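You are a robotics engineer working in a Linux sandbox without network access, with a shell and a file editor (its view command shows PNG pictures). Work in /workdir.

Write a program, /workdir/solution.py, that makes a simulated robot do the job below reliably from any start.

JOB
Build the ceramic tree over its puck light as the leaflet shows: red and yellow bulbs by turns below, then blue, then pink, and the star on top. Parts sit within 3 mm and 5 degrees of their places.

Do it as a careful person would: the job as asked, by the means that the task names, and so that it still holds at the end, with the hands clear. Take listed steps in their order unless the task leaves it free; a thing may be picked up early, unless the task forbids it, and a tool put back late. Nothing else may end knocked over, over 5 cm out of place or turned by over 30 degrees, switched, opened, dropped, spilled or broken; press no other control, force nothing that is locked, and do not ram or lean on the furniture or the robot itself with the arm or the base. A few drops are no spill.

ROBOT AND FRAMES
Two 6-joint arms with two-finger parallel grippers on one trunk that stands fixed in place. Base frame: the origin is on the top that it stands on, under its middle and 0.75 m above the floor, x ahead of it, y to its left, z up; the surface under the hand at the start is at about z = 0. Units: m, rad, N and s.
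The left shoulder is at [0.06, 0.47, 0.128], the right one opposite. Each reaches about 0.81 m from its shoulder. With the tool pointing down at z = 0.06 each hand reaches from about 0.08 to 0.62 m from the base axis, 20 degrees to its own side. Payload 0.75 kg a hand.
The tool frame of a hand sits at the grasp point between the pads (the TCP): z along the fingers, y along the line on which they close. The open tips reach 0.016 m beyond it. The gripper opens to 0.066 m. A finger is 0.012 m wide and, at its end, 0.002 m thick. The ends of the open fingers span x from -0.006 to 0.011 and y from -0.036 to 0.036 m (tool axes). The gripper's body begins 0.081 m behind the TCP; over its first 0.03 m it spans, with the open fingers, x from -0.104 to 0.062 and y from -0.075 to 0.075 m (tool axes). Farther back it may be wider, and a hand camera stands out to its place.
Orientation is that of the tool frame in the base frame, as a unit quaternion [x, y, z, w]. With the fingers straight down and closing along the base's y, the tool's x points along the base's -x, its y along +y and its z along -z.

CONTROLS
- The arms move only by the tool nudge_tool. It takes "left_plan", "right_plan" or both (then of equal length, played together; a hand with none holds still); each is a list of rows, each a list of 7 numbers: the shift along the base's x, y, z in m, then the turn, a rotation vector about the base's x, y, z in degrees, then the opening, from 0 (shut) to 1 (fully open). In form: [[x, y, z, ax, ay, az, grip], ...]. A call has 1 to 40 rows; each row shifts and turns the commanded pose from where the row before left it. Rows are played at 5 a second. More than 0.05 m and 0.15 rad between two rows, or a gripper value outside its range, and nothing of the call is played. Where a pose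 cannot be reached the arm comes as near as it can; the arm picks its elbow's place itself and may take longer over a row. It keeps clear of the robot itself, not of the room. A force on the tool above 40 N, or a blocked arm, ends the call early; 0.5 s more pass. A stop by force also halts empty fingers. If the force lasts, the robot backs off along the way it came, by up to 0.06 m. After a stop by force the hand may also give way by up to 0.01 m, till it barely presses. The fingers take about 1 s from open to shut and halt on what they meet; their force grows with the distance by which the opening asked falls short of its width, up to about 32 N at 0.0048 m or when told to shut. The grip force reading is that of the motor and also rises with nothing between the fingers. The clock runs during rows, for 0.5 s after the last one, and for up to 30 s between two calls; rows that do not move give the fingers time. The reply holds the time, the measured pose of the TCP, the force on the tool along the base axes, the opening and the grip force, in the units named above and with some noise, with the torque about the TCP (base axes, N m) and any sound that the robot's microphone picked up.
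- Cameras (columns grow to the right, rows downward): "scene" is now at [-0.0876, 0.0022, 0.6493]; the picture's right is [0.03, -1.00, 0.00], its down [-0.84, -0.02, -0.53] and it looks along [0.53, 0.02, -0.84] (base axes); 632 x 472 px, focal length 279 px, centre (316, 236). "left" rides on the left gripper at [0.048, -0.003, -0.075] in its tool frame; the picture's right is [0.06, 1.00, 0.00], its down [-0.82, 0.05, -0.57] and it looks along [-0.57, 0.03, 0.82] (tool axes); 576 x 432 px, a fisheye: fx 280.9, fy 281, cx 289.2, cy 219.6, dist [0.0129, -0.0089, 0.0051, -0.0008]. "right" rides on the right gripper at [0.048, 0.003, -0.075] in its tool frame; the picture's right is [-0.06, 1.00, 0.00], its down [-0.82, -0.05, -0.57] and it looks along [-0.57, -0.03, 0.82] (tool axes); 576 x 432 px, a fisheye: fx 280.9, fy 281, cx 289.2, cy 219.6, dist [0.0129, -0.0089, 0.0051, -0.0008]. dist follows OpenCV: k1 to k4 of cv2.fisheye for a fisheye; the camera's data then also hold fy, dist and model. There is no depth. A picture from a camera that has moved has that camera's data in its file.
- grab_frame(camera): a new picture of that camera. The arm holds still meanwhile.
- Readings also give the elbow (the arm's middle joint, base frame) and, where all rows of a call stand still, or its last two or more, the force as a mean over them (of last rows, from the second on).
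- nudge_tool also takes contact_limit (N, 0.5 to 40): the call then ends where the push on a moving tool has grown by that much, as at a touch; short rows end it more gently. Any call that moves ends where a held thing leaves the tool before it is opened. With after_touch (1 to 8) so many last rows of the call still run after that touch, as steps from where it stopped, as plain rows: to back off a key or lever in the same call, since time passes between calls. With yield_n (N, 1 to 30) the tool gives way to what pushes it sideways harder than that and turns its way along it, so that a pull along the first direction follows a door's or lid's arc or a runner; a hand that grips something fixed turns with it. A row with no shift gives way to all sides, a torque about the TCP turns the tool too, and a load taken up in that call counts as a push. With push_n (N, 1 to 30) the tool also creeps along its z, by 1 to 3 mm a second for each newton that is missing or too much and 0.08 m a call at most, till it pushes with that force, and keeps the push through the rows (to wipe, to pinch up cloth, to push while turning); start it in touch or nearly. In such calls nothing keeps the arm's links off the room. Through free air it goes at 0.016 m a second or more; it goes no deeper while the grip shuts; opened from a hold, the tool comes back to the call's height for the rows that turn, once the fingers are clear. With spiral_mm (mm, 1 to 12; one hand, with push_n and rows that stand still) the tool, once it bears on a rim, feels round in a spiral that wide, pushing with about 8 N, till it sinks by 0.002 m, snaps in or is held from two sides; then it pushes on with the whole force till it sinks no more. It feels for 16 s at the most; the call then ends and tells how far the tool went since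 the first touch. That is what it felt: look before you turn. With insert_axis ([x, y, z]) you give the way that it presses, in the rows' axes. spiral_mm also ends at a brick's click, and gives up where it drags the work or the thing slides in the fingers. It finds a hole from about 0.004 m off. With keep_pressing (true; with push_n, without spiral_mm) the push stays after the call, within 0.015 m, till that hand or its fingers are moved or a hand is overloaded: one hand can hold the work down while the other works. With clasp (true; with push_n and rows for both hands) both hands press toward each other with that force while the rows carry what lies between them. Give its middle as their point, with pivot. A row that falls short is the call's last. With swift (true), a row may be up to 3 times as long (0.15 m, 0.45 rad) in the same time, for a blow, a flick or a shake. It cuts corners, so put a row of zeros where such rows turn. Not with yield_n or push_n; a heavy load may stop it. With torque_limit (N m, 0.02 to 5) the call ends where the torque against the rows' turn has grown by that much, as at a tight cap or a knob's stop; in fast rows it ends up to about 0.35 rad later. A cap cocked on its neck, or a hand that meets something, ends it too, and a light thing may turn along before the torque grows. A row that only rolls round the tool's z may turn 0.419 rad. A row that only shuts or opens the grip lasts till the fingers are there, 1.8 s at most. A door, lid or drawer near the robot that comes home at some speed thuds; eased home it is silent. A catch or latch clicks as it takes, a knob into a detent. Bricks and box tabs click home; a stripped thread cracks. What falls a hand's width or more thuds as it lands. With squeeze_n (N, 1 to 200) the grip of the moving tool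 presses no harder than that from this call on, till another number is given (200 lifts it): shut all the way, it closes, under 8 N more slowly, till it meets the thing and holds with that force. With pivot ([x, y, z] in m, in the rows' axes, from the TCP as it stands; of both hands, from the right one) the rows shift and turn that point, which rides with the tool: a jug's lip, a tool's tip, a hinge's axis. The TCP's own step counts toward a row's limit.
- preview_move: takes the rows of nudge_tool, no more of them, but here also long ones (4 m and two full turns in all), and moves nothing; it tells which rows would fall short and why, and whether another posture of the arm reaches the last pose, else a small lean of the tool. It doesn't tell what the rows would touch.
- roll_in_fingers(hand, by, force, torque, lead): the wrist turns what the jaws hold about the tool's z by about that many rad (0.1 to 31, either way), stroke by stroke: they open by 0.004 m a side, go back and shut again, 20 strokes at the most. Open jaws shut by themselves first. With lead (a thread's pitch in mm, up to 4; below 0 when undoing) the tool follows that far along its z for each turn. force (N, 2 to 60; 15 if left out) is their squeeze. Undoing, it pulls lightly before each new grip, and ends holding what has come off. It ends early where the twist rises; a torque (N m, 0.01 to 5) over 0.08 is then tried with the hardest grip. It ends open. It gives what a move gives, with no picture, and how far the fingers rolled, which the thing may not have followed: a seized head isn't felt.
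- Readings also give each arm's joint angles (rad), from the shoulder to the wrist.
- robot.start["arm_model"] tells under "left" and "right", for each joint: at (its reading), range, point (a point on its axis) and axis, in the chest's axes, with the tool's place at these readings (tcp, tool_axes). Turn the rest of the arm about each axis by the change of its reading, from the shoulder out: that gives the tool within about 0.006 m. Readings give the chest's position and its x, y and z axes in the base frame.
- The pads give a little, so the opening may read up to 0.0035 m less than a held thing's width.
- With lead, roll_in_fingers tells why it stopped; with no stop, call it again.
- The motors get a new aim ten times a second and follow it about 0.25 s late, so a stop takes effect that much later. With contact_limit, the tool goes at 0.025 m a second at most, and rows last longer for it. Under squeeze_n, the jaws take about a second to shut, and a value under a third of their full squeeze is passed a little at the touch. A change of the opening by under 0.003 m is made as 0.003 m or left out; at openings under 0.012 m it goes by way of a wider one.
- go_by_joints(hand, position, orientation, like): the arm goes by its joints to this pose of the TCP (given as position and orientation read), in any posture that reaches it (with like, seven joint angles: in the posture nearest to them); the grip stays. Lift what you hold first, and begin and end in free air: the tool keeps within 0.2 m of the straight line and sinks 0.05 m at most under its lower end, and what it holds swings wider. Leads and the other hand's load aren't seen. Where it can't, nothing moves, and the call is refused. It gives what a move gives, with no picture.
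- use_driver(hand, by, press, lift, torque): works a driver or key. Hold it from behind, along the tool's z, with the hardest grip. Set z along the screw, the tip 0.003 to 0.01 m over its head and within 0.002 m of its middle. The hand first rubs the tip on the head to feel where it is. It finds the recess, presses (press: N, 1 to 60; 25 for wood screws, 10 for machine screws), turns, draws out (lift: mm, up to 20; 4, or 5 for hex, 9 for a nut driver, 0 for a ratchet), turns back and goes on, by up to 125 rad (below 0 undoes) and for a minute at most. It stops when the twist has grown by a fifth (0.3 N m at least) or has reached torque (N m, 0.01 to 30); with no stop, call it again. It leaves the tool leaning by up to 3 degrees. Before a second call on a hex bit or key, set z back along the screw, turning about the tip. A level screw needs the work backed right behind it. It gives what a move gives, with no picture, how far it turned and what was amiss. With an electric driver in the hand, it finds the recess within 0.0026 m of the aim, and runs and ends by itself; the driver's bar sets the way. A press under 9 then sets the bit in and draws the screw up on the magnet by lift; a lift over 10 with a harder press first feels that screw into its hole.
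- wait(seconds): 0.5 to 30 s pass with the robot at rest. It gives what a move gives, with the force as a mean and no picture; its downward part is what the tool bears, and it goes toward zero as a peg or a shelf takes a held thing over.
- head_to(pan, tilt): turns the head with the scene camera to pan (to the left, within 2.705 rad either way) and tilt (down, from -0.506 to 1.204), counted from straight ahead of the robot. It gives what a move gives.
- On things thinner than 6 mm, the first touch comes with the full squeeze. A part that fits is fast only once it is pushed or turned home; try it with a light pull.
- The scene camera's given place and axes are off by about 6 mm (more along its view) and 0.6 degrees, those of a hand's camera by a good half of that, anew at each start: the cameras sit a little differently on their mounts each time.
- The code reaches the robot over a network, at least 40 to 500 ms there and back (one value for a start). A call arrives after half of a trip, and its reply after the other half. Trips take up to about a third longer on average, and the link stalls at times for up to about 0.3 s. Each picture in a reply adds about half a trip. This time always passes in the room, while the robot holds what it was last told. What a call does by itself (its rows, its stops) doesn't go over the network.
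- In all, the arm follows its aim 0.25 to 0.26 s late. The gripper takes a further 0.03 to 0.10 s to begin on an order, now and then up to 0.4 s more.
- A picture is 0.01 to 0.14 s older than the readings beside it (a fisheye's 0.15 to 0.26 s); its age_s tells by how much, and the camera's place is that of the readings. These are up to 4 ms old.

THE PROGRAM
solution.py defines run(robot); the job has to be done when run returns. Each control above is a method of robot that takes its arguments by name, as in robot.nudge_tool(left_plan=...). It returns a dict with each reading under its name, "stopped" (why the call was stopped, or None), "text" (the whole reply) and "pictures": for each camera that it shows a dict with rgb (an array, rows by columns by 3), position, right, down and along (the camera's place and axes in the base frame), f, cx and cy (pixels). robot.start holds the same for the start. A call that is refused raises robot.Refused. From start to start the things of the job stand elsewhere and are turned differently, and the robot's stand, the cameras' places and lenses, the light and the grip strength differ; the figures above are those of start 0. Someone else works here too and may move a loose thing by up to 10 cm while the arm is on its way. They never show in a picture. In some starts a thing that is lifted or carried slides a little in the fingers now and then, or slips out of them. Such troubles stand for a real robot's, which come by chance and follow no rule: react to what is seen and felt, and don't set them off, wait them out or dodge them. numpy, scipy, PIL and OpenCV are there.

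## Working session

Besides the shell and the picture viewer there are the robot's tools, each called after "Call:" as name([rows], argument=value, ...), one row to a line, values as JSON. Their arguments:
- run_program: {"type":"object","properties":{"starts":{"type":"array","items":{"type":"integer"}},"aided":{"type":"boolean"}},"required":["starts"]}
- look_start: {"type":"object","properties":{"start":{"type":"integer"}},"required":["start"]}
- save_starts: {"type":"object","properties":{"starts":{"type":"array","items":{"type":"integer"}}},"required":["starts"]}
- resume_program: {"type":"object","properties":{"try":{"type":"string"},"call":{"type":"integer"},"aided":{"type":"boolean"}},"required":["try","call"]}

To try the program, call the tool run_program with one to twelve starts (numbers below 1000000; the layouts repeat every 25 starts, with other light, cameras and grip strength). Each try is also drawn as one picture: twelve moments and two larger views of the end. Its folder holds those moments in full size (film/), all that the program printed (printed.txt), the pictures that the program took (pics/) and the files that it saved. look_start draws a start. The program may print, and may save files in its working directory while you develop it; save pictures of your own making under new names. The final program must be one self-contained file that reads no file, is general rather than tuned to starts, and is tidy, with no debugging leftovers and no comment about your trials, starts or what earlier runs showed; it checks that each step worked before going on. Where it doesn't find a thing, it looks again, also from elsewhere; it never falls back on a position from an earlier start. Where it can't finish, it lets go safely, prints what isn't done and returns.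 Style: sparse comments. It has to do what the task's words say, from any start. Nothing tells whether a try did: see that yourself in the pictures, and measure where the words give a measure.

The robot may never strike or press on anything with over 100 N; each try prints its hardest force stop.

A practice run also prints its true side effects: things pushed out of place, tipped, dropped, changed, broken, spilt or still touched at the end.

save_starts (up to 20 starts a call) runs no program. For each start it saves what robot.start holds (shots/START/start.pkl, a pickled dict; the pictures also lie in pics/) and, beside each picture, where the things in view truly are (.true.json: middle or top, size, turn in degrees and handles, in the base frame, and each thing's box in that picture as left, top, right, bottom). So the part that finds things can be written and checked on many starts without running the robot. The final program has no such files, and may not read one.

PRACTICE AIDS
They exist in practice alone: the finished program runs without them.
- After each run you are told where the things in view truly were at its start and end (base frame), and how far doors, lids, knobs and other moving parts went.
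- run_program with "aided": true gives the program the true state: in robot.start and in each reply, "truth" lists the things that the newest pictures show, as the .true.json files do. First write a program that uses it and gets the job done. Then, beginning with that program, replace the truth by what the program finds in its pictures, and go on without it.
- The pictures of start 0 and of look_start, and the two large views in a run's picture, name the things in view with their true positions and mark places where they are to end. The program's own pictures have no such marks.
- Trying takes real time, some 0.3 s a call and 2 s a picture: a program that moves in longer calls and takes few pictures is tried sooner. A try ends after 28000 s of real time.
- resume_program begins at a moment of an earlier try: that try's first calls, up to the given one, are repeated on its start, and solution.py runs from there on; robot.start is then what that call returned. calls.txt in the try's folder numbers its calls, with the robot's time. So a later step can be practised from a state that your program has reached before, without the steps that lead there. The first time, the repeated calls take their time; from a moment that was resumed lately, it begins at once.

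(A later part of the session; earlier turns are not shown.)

```bash
cd /workdir; ls -R runs/004_start0 | head -40; cut -c1-400 runs/004_start0/printed.txt | grep -v "^left_" | head -120; cat runs/004_start0/calls.txt | cut -c1-200| head -30
```

```text
runs/004_start0:
calls.txt
film
film.png
pics
printed.txt
solution.py

runs/004_start0/film:
00_0s.png
01_0s.png
02_6s.png
03_6s.png
04_12s.png
05_12s.png
06_17s.png
07_17s.png
08_22s.png
09_22s.png
10_26s.png
11_26s.png

runs/004_start0/pics:
000_left.json
000_left.png
000_right.json
000_right.png
000_scene.json
000_scene.png
022_right.json
022_right.png
['Refused', 'start']
time: 0.9
right_position: [0.3641, -0.3588, 0.3033]
right_orientation: [-0.001, 1.0, -0.001, -0.004]
right_wrist_force: [2.2, 0.9, 1.9]
right_mean force: [0.4, 0.2, 1.09]
right_wrist_torque: [-0.02, 0.1, -0.03]
right_gripper_width: 0.0661
right_gripper_force: 0.0
right_joint angles: [0.349, -0.084, 0.0, 1.415, 0.0, 1.819, 0.347]
right_elbow: [0.0921, -0.458, 0.4319]
right joints allow a turn about the tool's z of: [2.618, -3.316]
chest position: [-0.0, 0.0, 0.1279]
chest axes: [[1.0, 0.0, 0.0], [0.0, 1.0, 0.0], [0.0, 0.0, 1.0]]
head pan, tilt: [0.03, 1.007]
dict_keys(['stopped', 'text', 'time', 'left_position', 'left_orientation', 'left_wrist_force', 'left_mean force', 'left_wrist_torque', 'left_gripper_width', 'left_gripper_force', 'left_joint angles', 'left_elbow', 'right_position', 'right_orientation', 'right_wrist_force', 'right_mean force', 'right_wrist_torque', 'right_gripper_width', 'right_gripper_force', 'right_joint angles', 'right_elbow', "
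[{'name': 'puck light', 'centre': [0.191, -0.08, 0.018], 'size': [0.037, 0.037, 0.036], 'yaw': 66.0, 'tilt': 0, 'foot_top_z': [0.0, 0.036]}, {'name': 'large tree tier', 'centre': [0.265, 0.294, 0.038], 'size': [0.157, 0.179, 0.075], 'yaw': -111.0, 'tilt': 0, 'foot_top_z': [0.0, 0.075]}, {'name': 'red peg bulb', 'centre': [0.155, -0.265, 0.019], 'size': [0.013, 0.013, 0.037], 'yaw': -27.0, 'tilt': 
0.5881896018981934
zero 0.9 [0.3641, -0.3588, 0.3033] [-179.89   -0.46 -179.89] [2.2, 0.9, 1.9] 0.0661 [] None
mv 2.6 [0.2875, -0.2816, 0.1792] [-179.2    -0.92 -179.89] [3.0, 2.3, 1.0] 0.0661 [] None
zero 3.8 [0.2864, -0.2809, 0.1785] [-179.2    -0.92 -179.78] [2.2, 1.2, 1.2] 0.0661 [] None
zero 4.9 [0.2863, -0.281, 0.1784] [-179.2    -0.92 -179.78] [2.8, 1.4, 0.6] 0.0661 [] None
zero 6.0 [0.2861, -0.2811, 0.1783] [-179.2    -0.92 -179.78] [2.0, 1.9, -0.3] 0.0661 [] None
+x 7.1 [0.286, -0.2811, 0.1783] [-179.2    -0.92 -179.78] [2.0, 0.6, -0.5] 0.0661 [] None
+x 8.2 [0.2859, -0.281, 0.1784] [-179.2    -0.92 -179.78] [0.9, 0.5, -0.3] 0.0661 [] None
+x 9.3 [0.2859, -0.281, 0.1785] [-179.31   -0.92 -179.78] [-0.2, 0.7, -1.1] 0.0661 [] None
+x 10.4 [0.2859, -0.2809, 0.1788] [-179.31   -0.8  -179.78] [1.2, 0.6, -0.7] 0.0661 [] None
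+x 11.5 [0.2861, -0.2808, 0.179] [-179.31   -0.8  -179.78] [-0.1, -0.3, -1.8] 0.0661 [] None
+x 12.7 [0.2866, -0.2807, 0.1797] [-179.43   -0.69 -179.77] [-1.3, -0.3, -1.8] 0.0661 [] None
-x 13.9 [0.2868, -0.2805, 0.18] [-179.43   -0.57 -179.77] [0.0, 0.9, -0.5] 0.0661 [] None
-x 15.0 [0.2868, -0.2804, 0.1802] [-179.54   -0.57 -179.77] [1.2, -0.5, -0.4] 0.0661 [] None
-x 16.1 [0.2869, -0.2804, 0.1806] [-179.54   -0.57 -179.89] [1.5, 0.8, -1.7] 0.0661 [] None
-x 17.2 [0.2865, -0.2799, 0.1807] [-179.54   -0.57 -179.89] [1.7, 0.4, -0.7] 0.0661 [] None
-x 18.4 [0.286, -0.2797, 0.1806] [-179.54   -0.57 -179.89] [3.1, 1.5, -0.1] 0.0661 [] None
-x 19.5 [0.2855, -0.2794, 0.1805] [-179.54   -0.57 -179.89] [2.0, 0.7, -0.5] 0.0661 [] None
wait 21.5 [0.285, -0.2792, 0.1804] [-179.43   -0.57 -179.89] [2.0, 0.6, 0.8] 0.0661 [] None
time: 21.5
right_position: [0.285, -0.2792, 0.1804]
right_orientation: [-0.001, 1.0, -0.005, -0.005]
right_wrist_force: [2.0, 0.6, 0.8]
right_mean force: [2.06, 1.49, -0.1]
right_wrist_torque: [0.04, -0.01, 0.02]
right_gripper_width: 0.0661
right_gripper_force: 0.0
right_joint angles: [0.703, -0.187, 0.0, 1.937, 0.0, 1.407, 0.702]
right_elbow: [0.062, -0.468, 0.4338]
chest position: [-0.0, 0.0, 0.1279]
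chest axes: [[1.0, 0.0, 0.0], [0.0, 1.0, 0.0], [0.0, 0.0, 1.0]]
head pan, tilt: [0.03, 1.007]
taken
dict_keys(['stopped', 'text', 'taken', 'truth', 'pictures'])
{'stopped': None, 'text': 'right hand would fall short: row 1 (row 1: the arm is stretched; short by 0.308 m and 0.0 rad; no clear posture reaches the last pose from here)', 'right hand would fall short': 'row 1 (row 1: the arm is stretched; short by 0.308 m and 0.0 rad; no clear posture reaches the last pose from here)', 'truth': [{'name': 'puck light', 'centre': [0.191, -0.08, 0.018], 'size': [0
time: 24.1
right_position: [0.2846, -0.2793, 0.1804]
right_orientation: [-0.002, 1.0, -0.005, -0.005]
right_wrist_force: [1.9, 1.3, 0.5]
right_wrist_torque: [0.03, -0.04, 0.02]
right_gripper_width: 0.0661
right_gripper_force: 0.1
right_joint angles: [0.705, -0.188, 0.0, 1.939, 0.0, 1.407, 0.702]
right_elbow: [0.062, -0.468, 0.4338]
chest position: [-0.0, 0.0, 0.1279]
chest axes: [[1.0, 0.0, 0.0], [0.0, 1.0, 0.0], [0.0, 0.0, 1.0]]
head pan, tilt: [-0.199, 1.101] []
time: 25.7
right_position: [0.2992, -0.2037, 0.195]
right_orientation: [-0.002, 1.0, -0.003, -0.003]
right_wrist_force: [-1.5, -3.2, -1.5]
right_wrist_torque: [0.06, -0.09, 0.01]
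right_gripper_width: 0.0661
right_gripper_force: 0.1
right_joint angles: [0.838, 0.005, 0.0, 1.676, 0.002, 1.468, 0.834]
right_elbow: [0.101, -0.425, 0.428]
chest position: [-0.0, 0.0, 0.1279]
chest axes: [[1.0, 0.0, 0.0], [0.0, 1.0, 0.0], [0.0, 0.0, 1.0]]
head pan, tilt: [-0.199, 1.101] []
19.65025043487549
1 0.9 s nudge_tool
2 2.6 s nudge_tool
3 3.8 s nudge_tool
4 4.9 s nudge_tool
5 6.0 s nudge_tool
6 7.1 s nudge_tool
7 8.2 s nudge_tool
8 9.3 s nudge_tool
9 10.4 s nudge_tool
10 11.5 s nudge_tool
11 12.7 s nudge_tool
12 13.9 s nudge_tool
13 15.0 s nudge_tool
14 16.1 s nudge_tool
15 17.2 s nudge_tool
16 18.4 s nudge_tool
17 19.5 s nudge_tool
18 21.5 s wait
19 21.9 s grab_frame
20 22.5 s preview_move
21 24.1 s head_to
22 25.7 s go_by_joints
```

View /workdir/runs/004_start0/film.png

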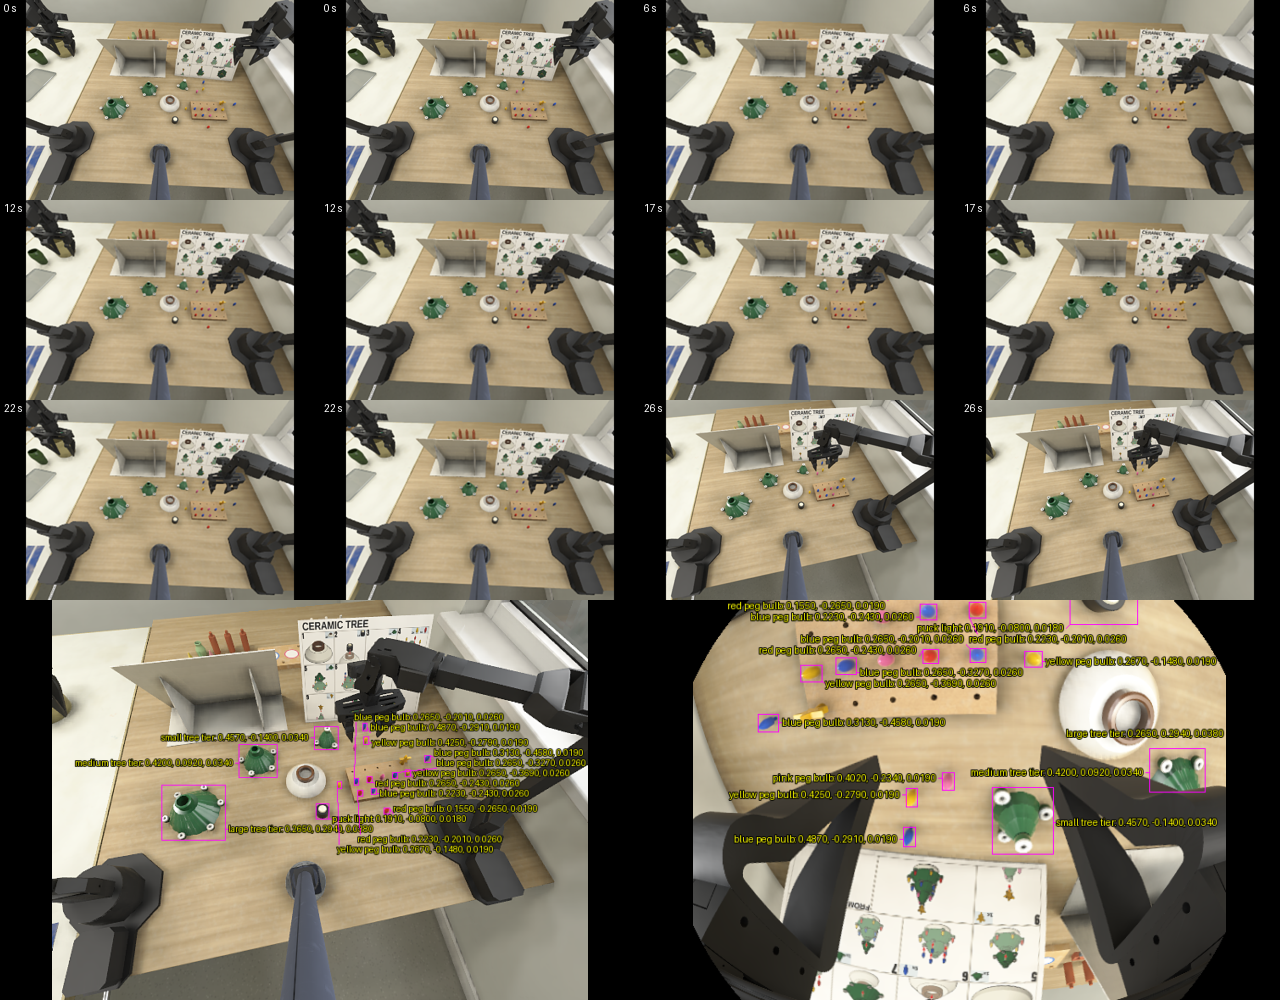

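```bash
cd /workdir; mkdir -p dev; cat > dev/lib0.py <<'E'
import numpy as np, time, pickle
from scipy.spatial.transform import Rotation as Ro
DOWN=np.diag([-1.,1,-1])
def rot(ax,deg): return Ro.from_euler(ax,deg,degrees=True).as_matrix()
def ori(yaw=0,pitch=0): return rot('z',yaw)@rot('y',-pitch)@DOWN
class Hand:
    def __init__(s,robot,side):
        s.robot,s.side=robot,side; s.r=robot.start; s.p=s.pos(); s.R=s.rot(); s.g=1.0; s.log=[]
    def pos(s): return np.array(s.r[s.side+'_position'])
    def rot(s): return Ro.from_quat(s.r[s.side+'_orientation']).as_matrix()
    def play(s,rows,**kw):
        s.r=s.robot.nudge_tool(**{s.side+'_plan':[list(map(float,r)) for r in rows]},**kw)
        if s.r['stopped']: print('STOPPED',s.r['stopped'])
        return s.r
    def go(s,p,R=None,g=None,step=0.03,hold=2,**kw):
        p=np.array(p,float); R=s.R if R is None else R; g=s.g if g is None else g
        rv=Ro.from_matrix(R@s.R.T).as_rotvec(); d=p-s.p
        n=int(max(1,np.ceil(np.linalg.norm(d)/step),np.ceil(np.linalg.norm(rv)/0.13)))
        rows=[[*(d/n),*np.degrees(rv/n),g]]*n+[[0]*6+[g]]*hold
        for i in range(0,len(rows),40): s.play(rows[i:i+40],**kw)
        s.p,s.R,s.g=p,R,g
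        return s.r
    def snap(s,tag='',cam=None):
        r=s.robot.grab_frame(camera=cam or s.side); pic=r['pictures'][cam or s.side]
        s.log.append(dict(tag=tag,pic=pic,r={k:v for k,v in s.r.items() if k not in('pictures','text')},cmd=(s.p.copy(),s.R.copy(),s.g),truth=r.get('truth')))
        return pic
E
cat dev/lib0.py > solution.py; cat >> solution.py <<'E'
def run(robot):
    L,R=Hand(robot,'left'),Hand(robot,'right')
    for y in (-0.40,-0.30,-0.2):
        for z,x in ((0.22,0.53),(0.12,0.49)):
            R.go([x,y,z],ori(0,35)); R.snap('leaf')
    R.go([0.35,-0.2,0.2],ori(0))
    for p,o in [([0.44,-0.14,0.10],(0,0)),([0.41,-0.14,0.07],(0,35)),([0.40,-0.235,0.07],(0,0)),([0.37,-0.235,0.04],(0,35)),([0.34,-0.3,0.10],(0,0)),([0.305,-0.369,0.09],(0,0)),([0.25,-0.369,0.08],(0,30)),([0.3,-0.2,0.15],(30,0)),([0.3,-0.05,0.11],(45,0)),([0.25,-0.1,0.08],(45,35)),([0.19,-0.08,0.08],(45,0)),([0.19,-0.08,0.15],(45,0))]:
        R.go(p,ori(*o)); R.snap('r')
    R.go([0.3,-0.35,0.25],ori(0))
    for p,o in [([0.265,0.294,0.2],(-40,0)),([0.265,0.294,0.12],(-40,0)),([0.265,0.294,0.12],(0,0)),([0.265,0.294,0.12],(-90,0)),([0.2,0.37,0.10],(-45,35)),([0.265,0.294,0.15],(-45,-20)),([0.42,0.092,0.18],(-45,0)),([0.42,0.092,0.11],(-45,0)),([0.36,0.15,0.08],(-45,35)),([0.36,0.15,0.05],(-45,50)),([0.3,-0.05,0.16],(-60,0)),([0.3,-0.05,0.11],(-60,0))]:
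        L.go(p,ori(*o)); L.snap('l')
    pickle.dump((L.log,R.log),open('survey.pkl','wb'))
E
```

```text
(no output)
```

Call:
run_program(starts=[0])

```text
start 0: the program ran to its end; ended at 98 s after 62 calls; force stops 0; side effects: none; picture: runs/005_start0/film.png
truly, at the start (base frame, m): puck light middle [0.191, -0.08, 0.018], turned 66.0 degrees; large tree tier middle [0.265, 0.294, 0.038], turned -111.0 degrees; red peg bulb middle [0.155, -0.265, 0.019], turned -27.0 degrees; yellow peg bulb middle [0.265, -0.369, 0.026], turned -90.0 degrees; red peg bulb middle [0.223, -0.201, 0.026], turned -90.0 degrees; yellow peg bulb middle [0.425, -0.279, 0.019], turned 86.0 degrees; red peg bulb middle [0.265, -0.243, 0.026], turned -90.0 degrees; yellow peg bulb middle [0.267, -0.148, 0.019], turned 176.0 degrees; medium tree tier middle [0.42, 0.092, 0.034], turned -82.0 degrees; blue peg bulb middle [0.223, -0.243, 0.026], turned -90.0 degrees; blue peg bulb middle [0.265, -0.327, 0.026], turned -90.0 degrees; blue peg bulb middle [0.487, -0.291, 0.019], turned -43.0 degrees; blue peg bulb middle [0.265, -0.201, 0.026], turned -90.0 degrees; blue peg bulb middle [0.313, -0.458, 0.019], turned 1.0 degrees; small tree tier middle [0.457, -0.14, 0.034], turned 8.0 degrees; pink peg bulb middle [0.402, -0.234, 0.019], turned 164.0 degrees
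truly, at the end (base frame, m): puck light middle [0.191, -0.08, 0.018], turned 66.0 degrees; large tree tier middle [0.265, 0.294, 0.038], turned -111.0 degrees; red peg bulb middle [0.155, -0.265, 0.019], turned -27.0 degrees; yellow peg bulb middle [0.265, -0.369, 0.026], turned -90.0 degrees; red peg bulb middle [0.223, -0.201, 0.026], turned -90.0 degrees; yellow peg bulb middle [0.425, -0.279, 0.019], turned 86.0 degrees; red peg bulb middle [0.265, -0.243, 0.026], turned -90.0 degrees; yellow peg bulb middle [0.267, -0.148, 0.019], turned 176.0 degrees; medium tree tier middle [0.42, 0.092, 0.034], turned -82.0 degrees; blue peg bulb middle [0.223, -0.243, 0.026], turned -90.0 degrees; blue peg bulb middle [0.265, -0.327, 0.026], turned -90.0 degrees; blue peg bulb middle [0.487, -0.291, 0.019], turned -43.0 degrees; blue peg bulb middle [0.265, -0.201, 0.026], turned -90.0 degrees; blue peg bulb middle [0.313, -0.458, 0.019], turned 1.0 degrees; small tree tier middle [0.457, -0.14, 0.034], turned 8.0 degrees; pink peg bulb middle [0.402, -0.234, 0.019], turned 164.0 degrees
```

```bash
cd /workdir; ls runs; ls runs/*5_start0 runs/*5_start0/pics | grep -v json
```

```text
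002_start1
004_start0
005_start0
runs/005_start0:
calls.txt
film
film.png
pics
printed.txt
solution.py
survey.pkl

runs/005_start0/pics:
000_left.png
000_right.png
000_scene.png
002_right.png
005_right.png
007_right.png
010_right.png
012_right.png
015_right.png
019_right.png
021_right.png
024_right.png
026_right.png
029_right.png
031_right.png
034_right.png
036_right.png
039_right.png
041_right.png
044_right.png
046_right.png
050_left.png
053_left.png
055_left.png
058_left.png
060_left.png
063_left.png
065_left.png
068_left.png
070_left.png
072_left.png
075_left.png
078_left.png
```

```bash
cd /workdir; cat > mont.py <<'E'
import sys,cv2,numpy as np
# mont.py out cols scale [rot] files...
a=sys.argv; out=a[1]; cols=int(a[2]); s=float(a[3]); fs=a[4:]
rot=fs[0]=='rot'
if rot: fs=fs[1:]
ims=[]
for f in fs:
    im=cv2.imread(f)
    if rot: im=im[::-1,::-1].copy()
    im=cv2.resize(im,(int(576*s),int(432*s)),interpolation=cv2.INTER_CUBIC if s>1 else cv2.INTER_AREA)
    cv2.putText(im,f.split('/')[-1][:-4],(3,14),0,0.5,(0,255,255),1); ims.append(im)
while len(ims)%cols: ims.append(ims[0]*0)
cv2.imwrite(out,np.vstack([np.hstack(ims[i:i+cols]) for i in range(0,len(ims),cols)]))
E
P=runs/005_start0/pics; python3 mont.py v/a.png 3 1.1 rot $P/0{02,05,07,10,12,15}_right.png;  python3 mont.py v/b.png 3 1 $P/0{19,21,24,26,29,31,34,36,39,41,44,46}_right.png; python3 mont.py v/c.png 3 1 $P/0{50,53,55,58,60,63,65,68,70,72,75,78}_left.png
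```

```text
(no output)
```

View /workdir/v/a.png

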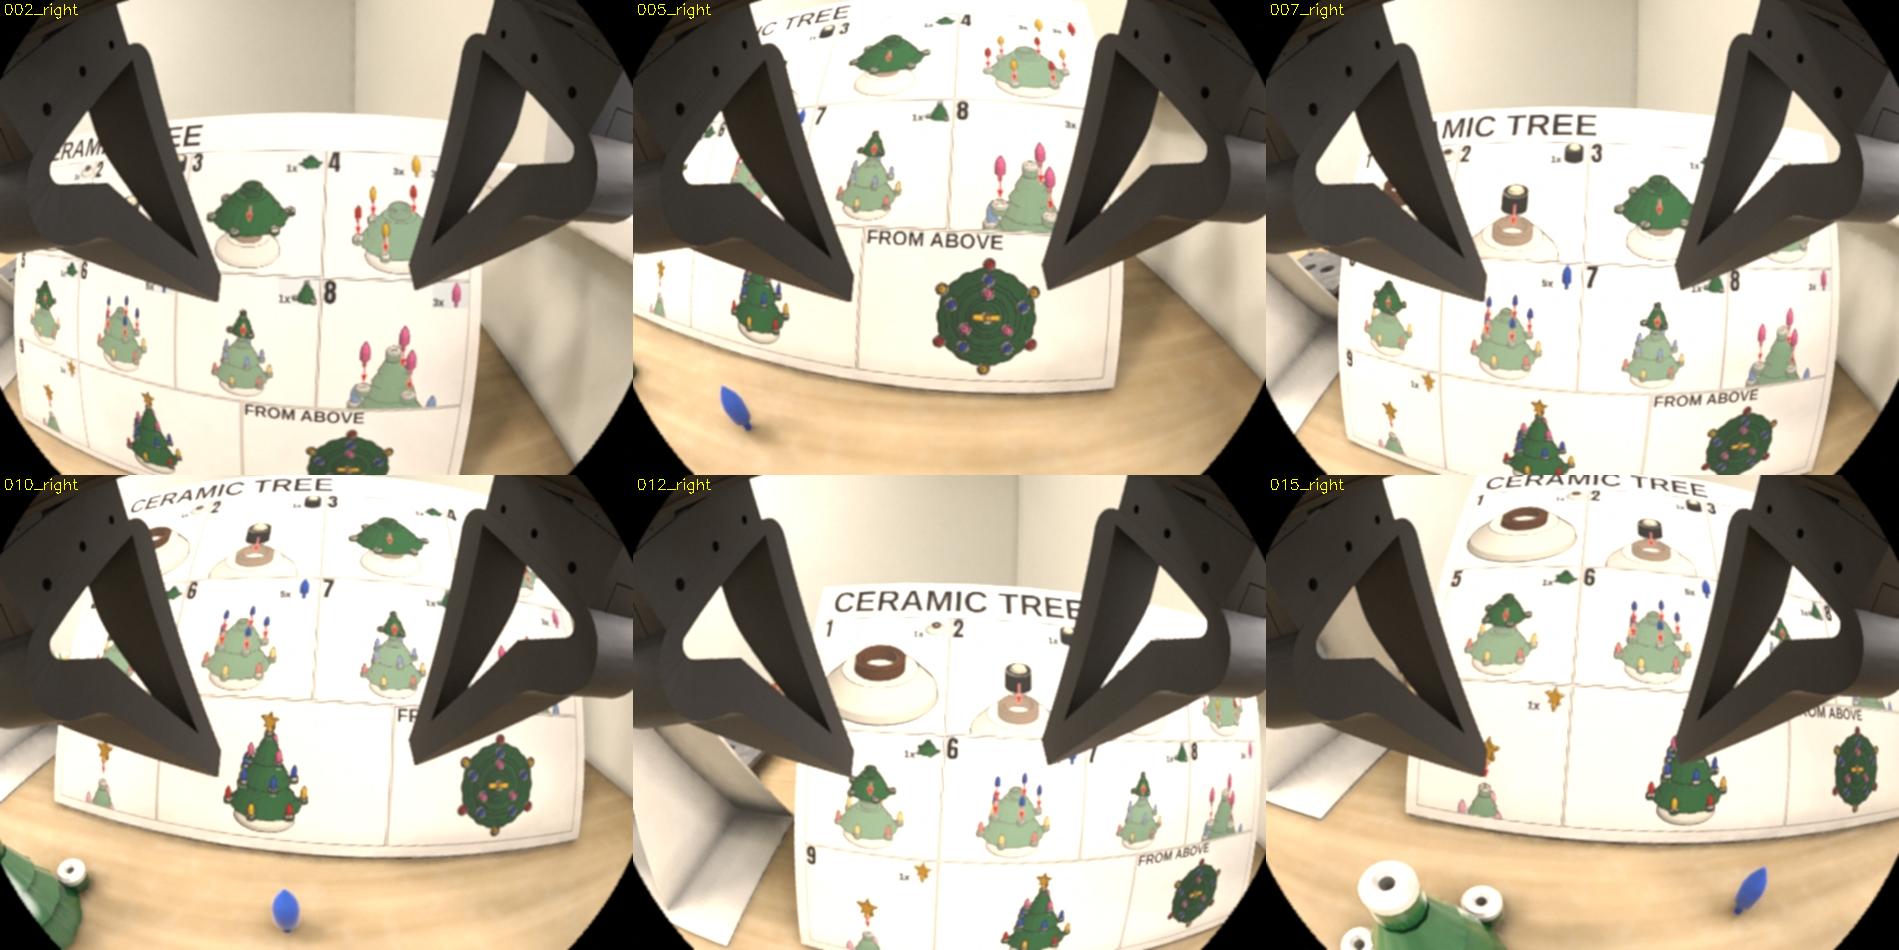

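View /workdir/v/b.png

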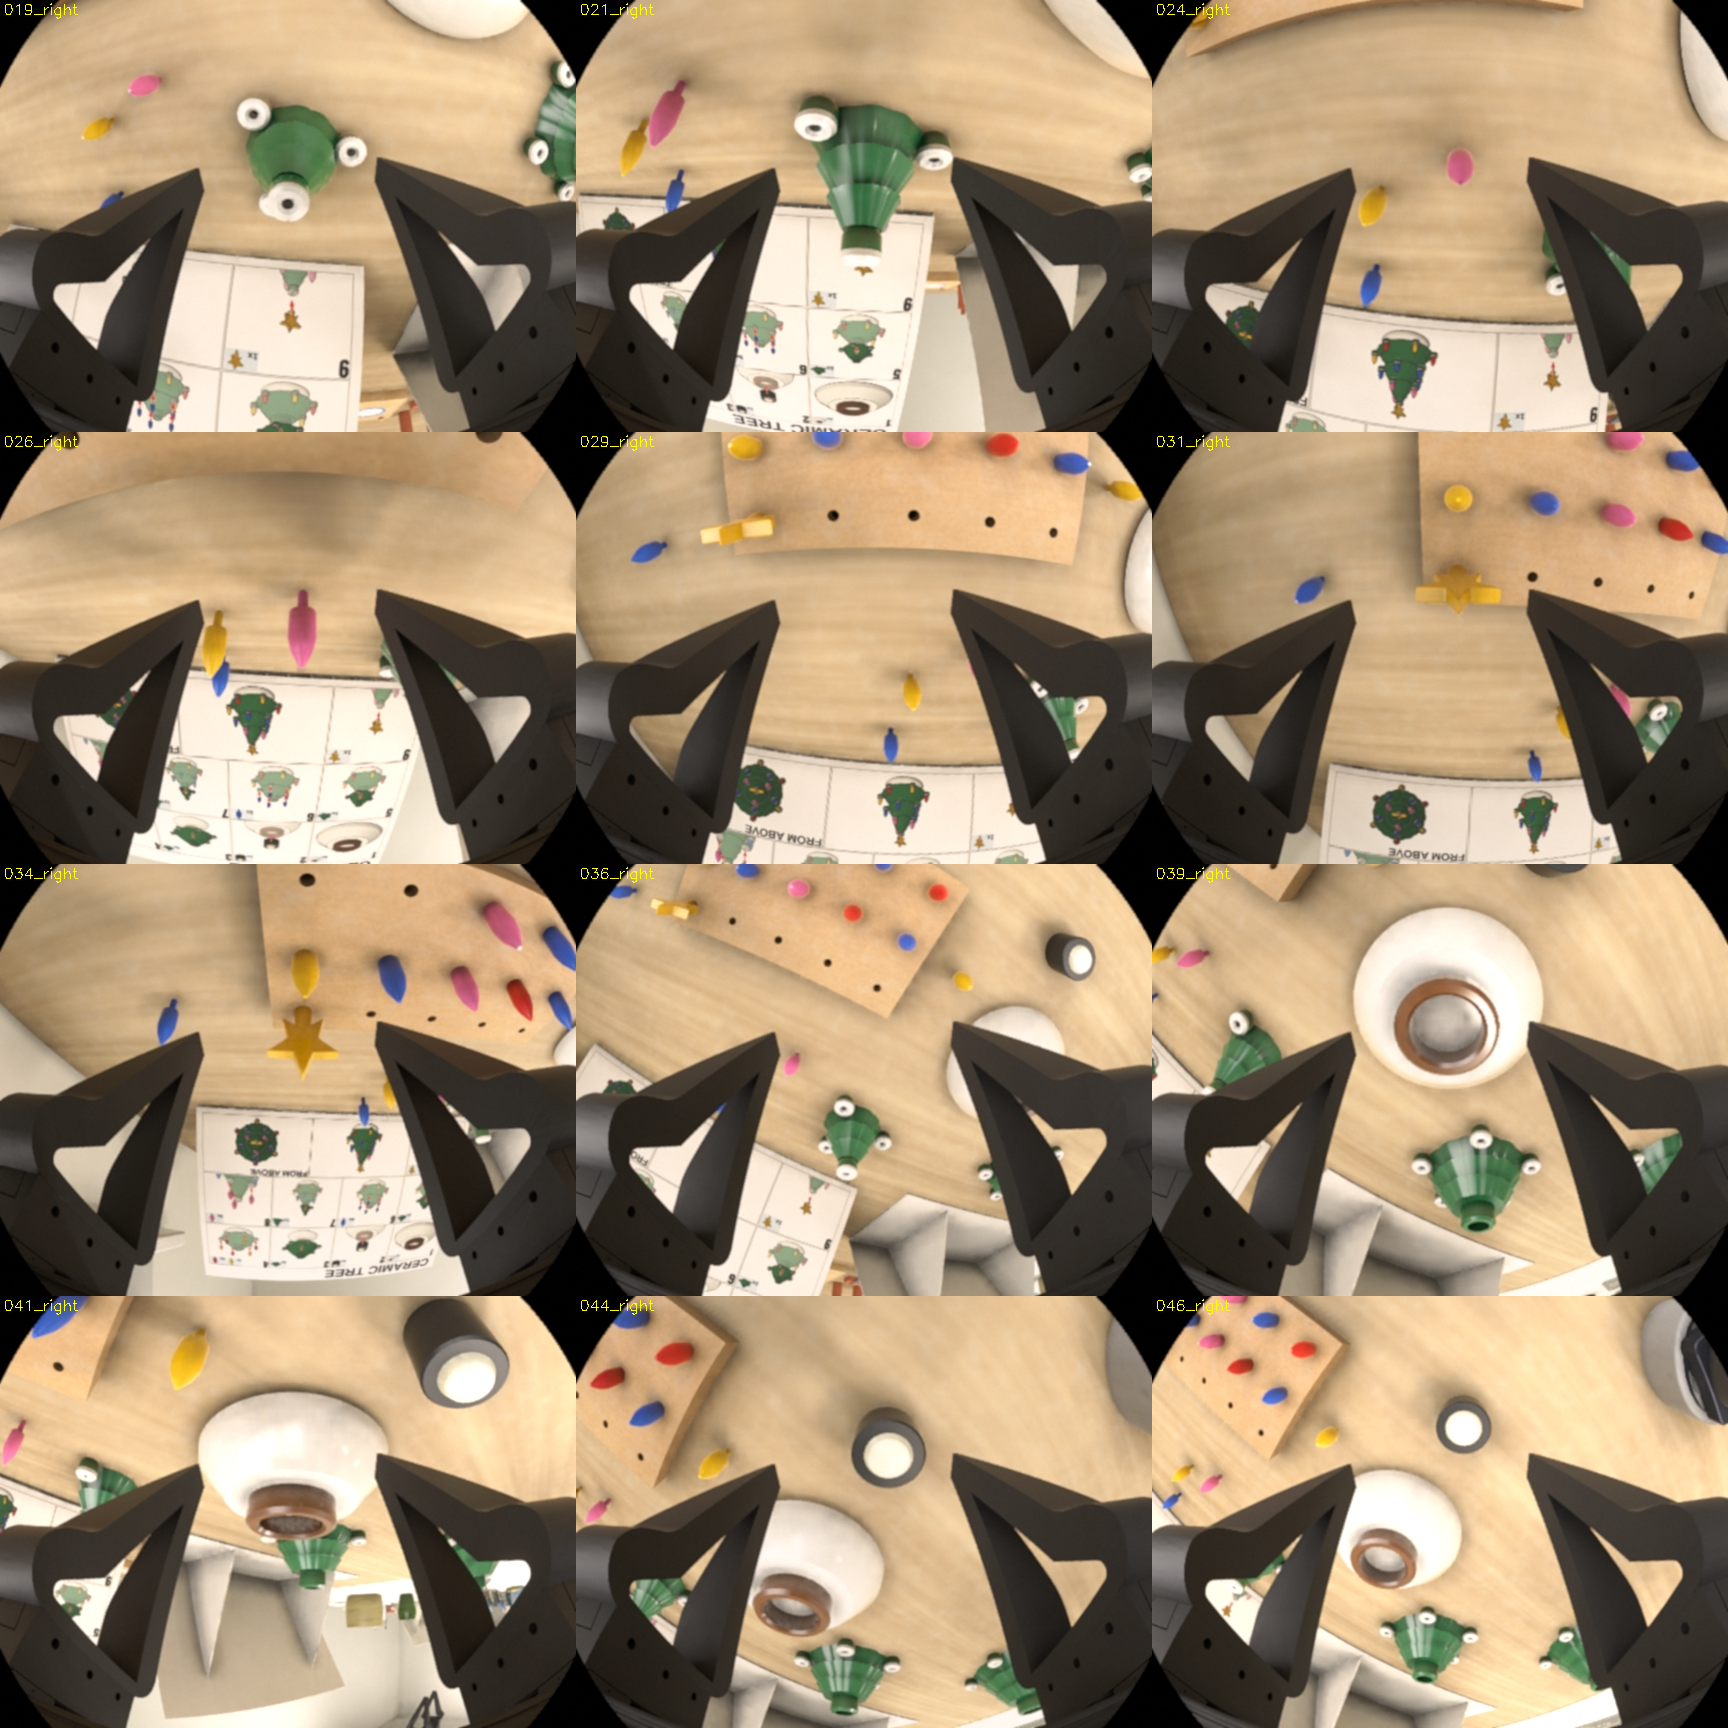

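View /workdir/v/c.png

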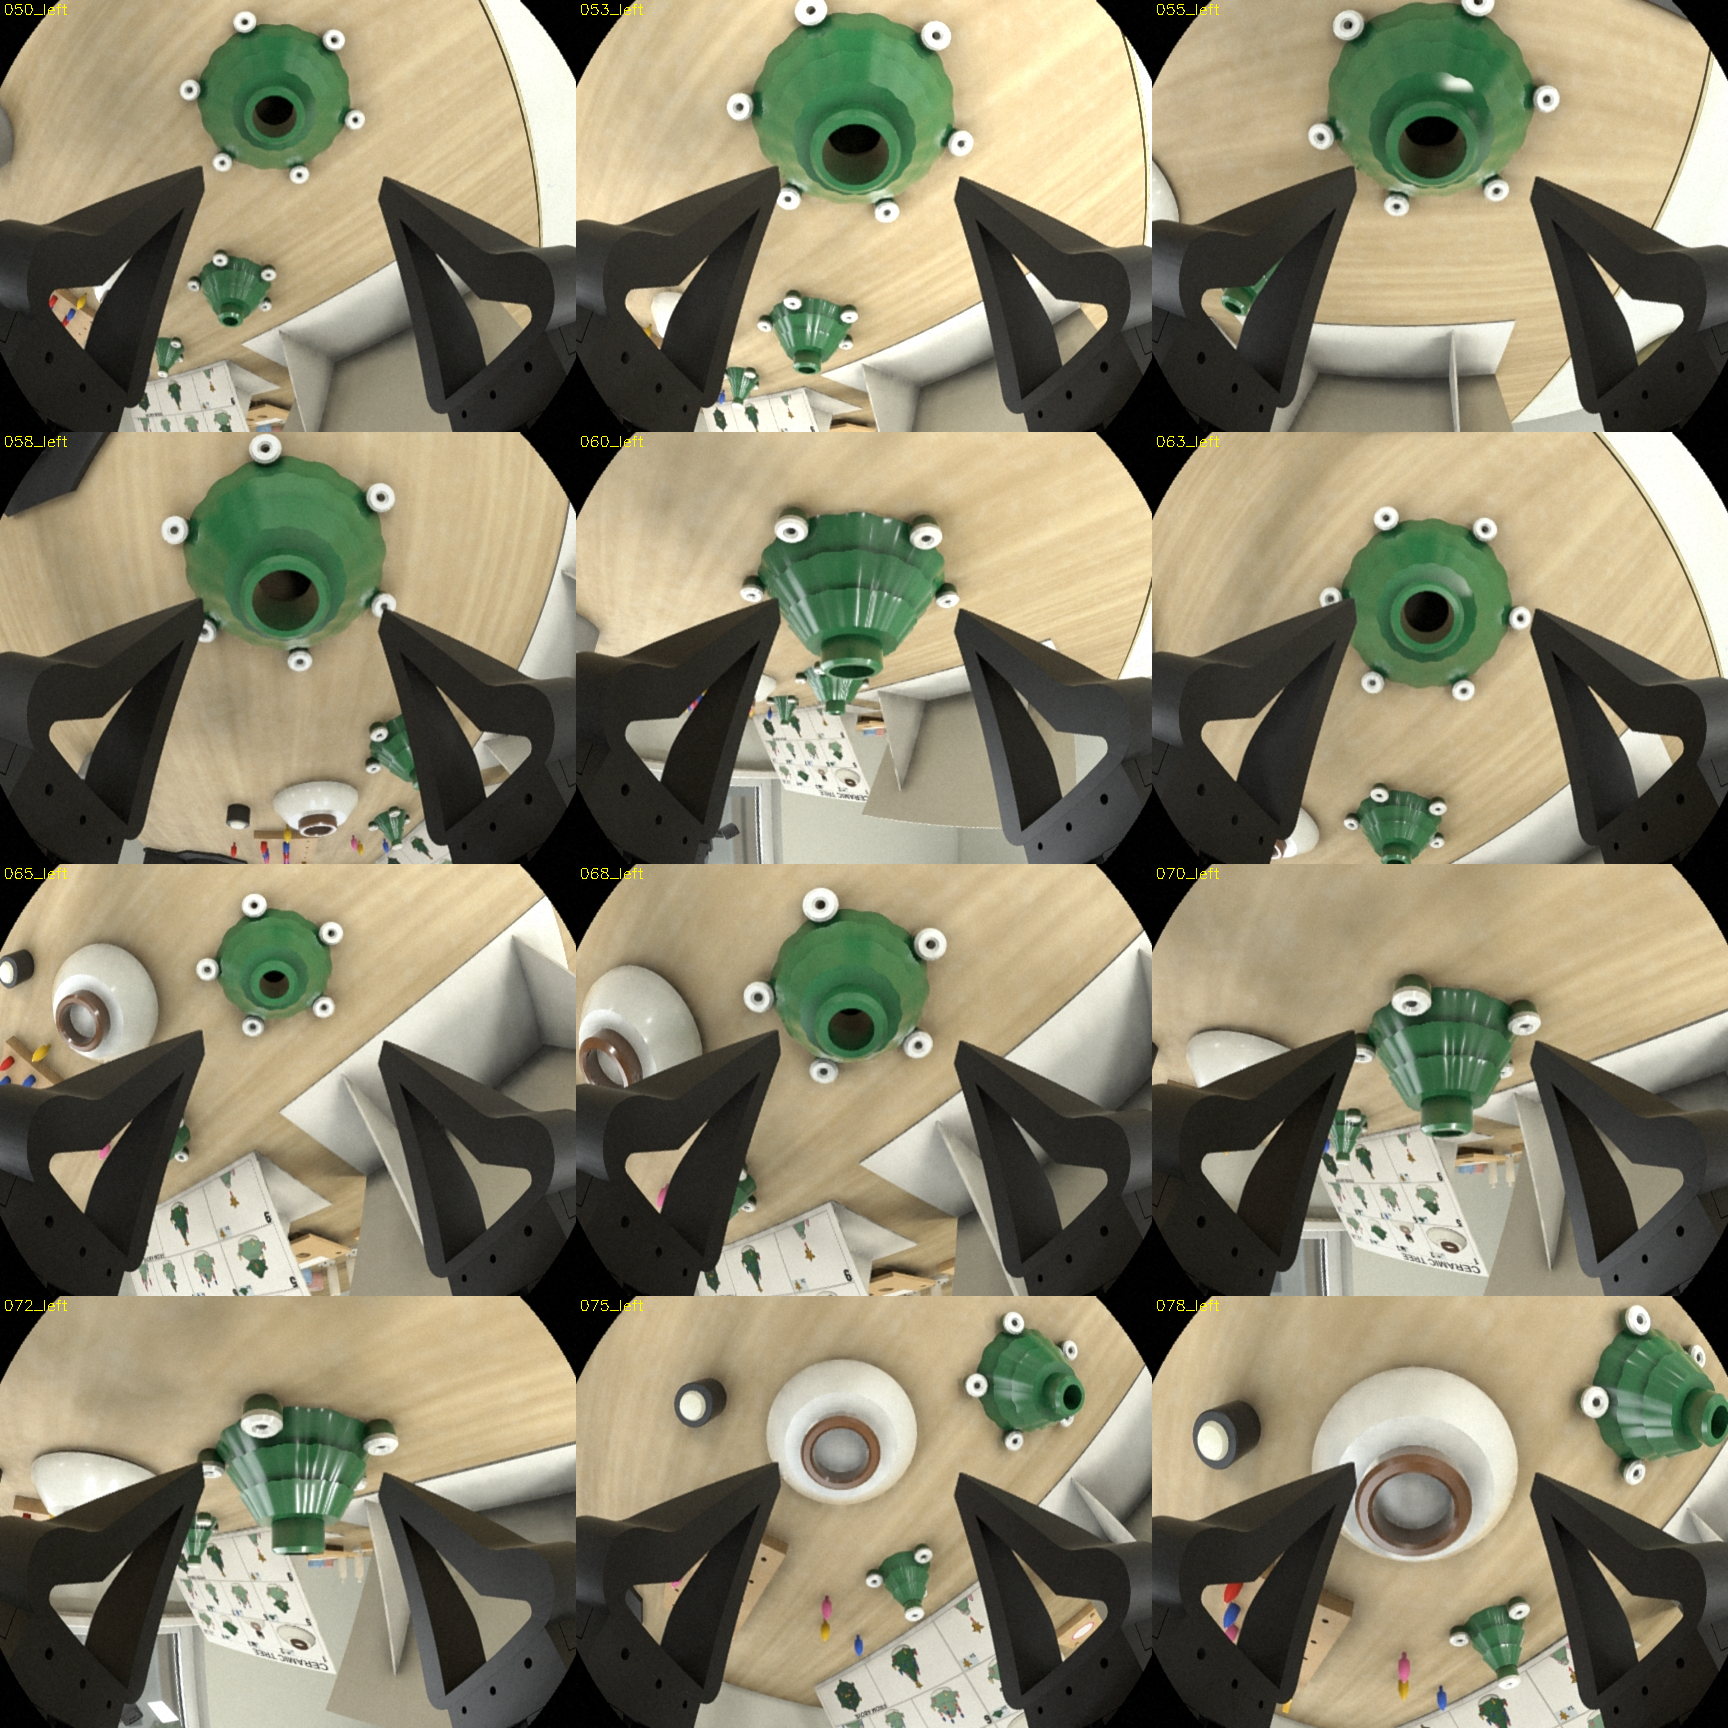

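```bash
cd /workdir; python3 - <<'E'
import cv2,numpy as np
P='runs/005_start0/pics/'
def c(f,x,y,h,rot=False):
    im=cv2.imread(P+f+'.png')
    if rot: im=im[::-1,::-1]
    return cv2.resize(im[y-h:y+h,x-h:x+h],(480,480),interpolation=cv2.INTER_CUBIC)
a=[c('005_right',322,288,60,True),c('026_right',302,197,48),c('034_right',302,180,48),c('019_right',290,165,72),c('021_right',295,185,96),c('072_left',300,185,96),c('060_left',278,170,108),c('078_left',262,190,96)]
cv2.imwrite('v/a.png',np.vstack([np.hstack(a[:4]),np.hstack(a[4:])]))
E
```

```text
(no output)
```

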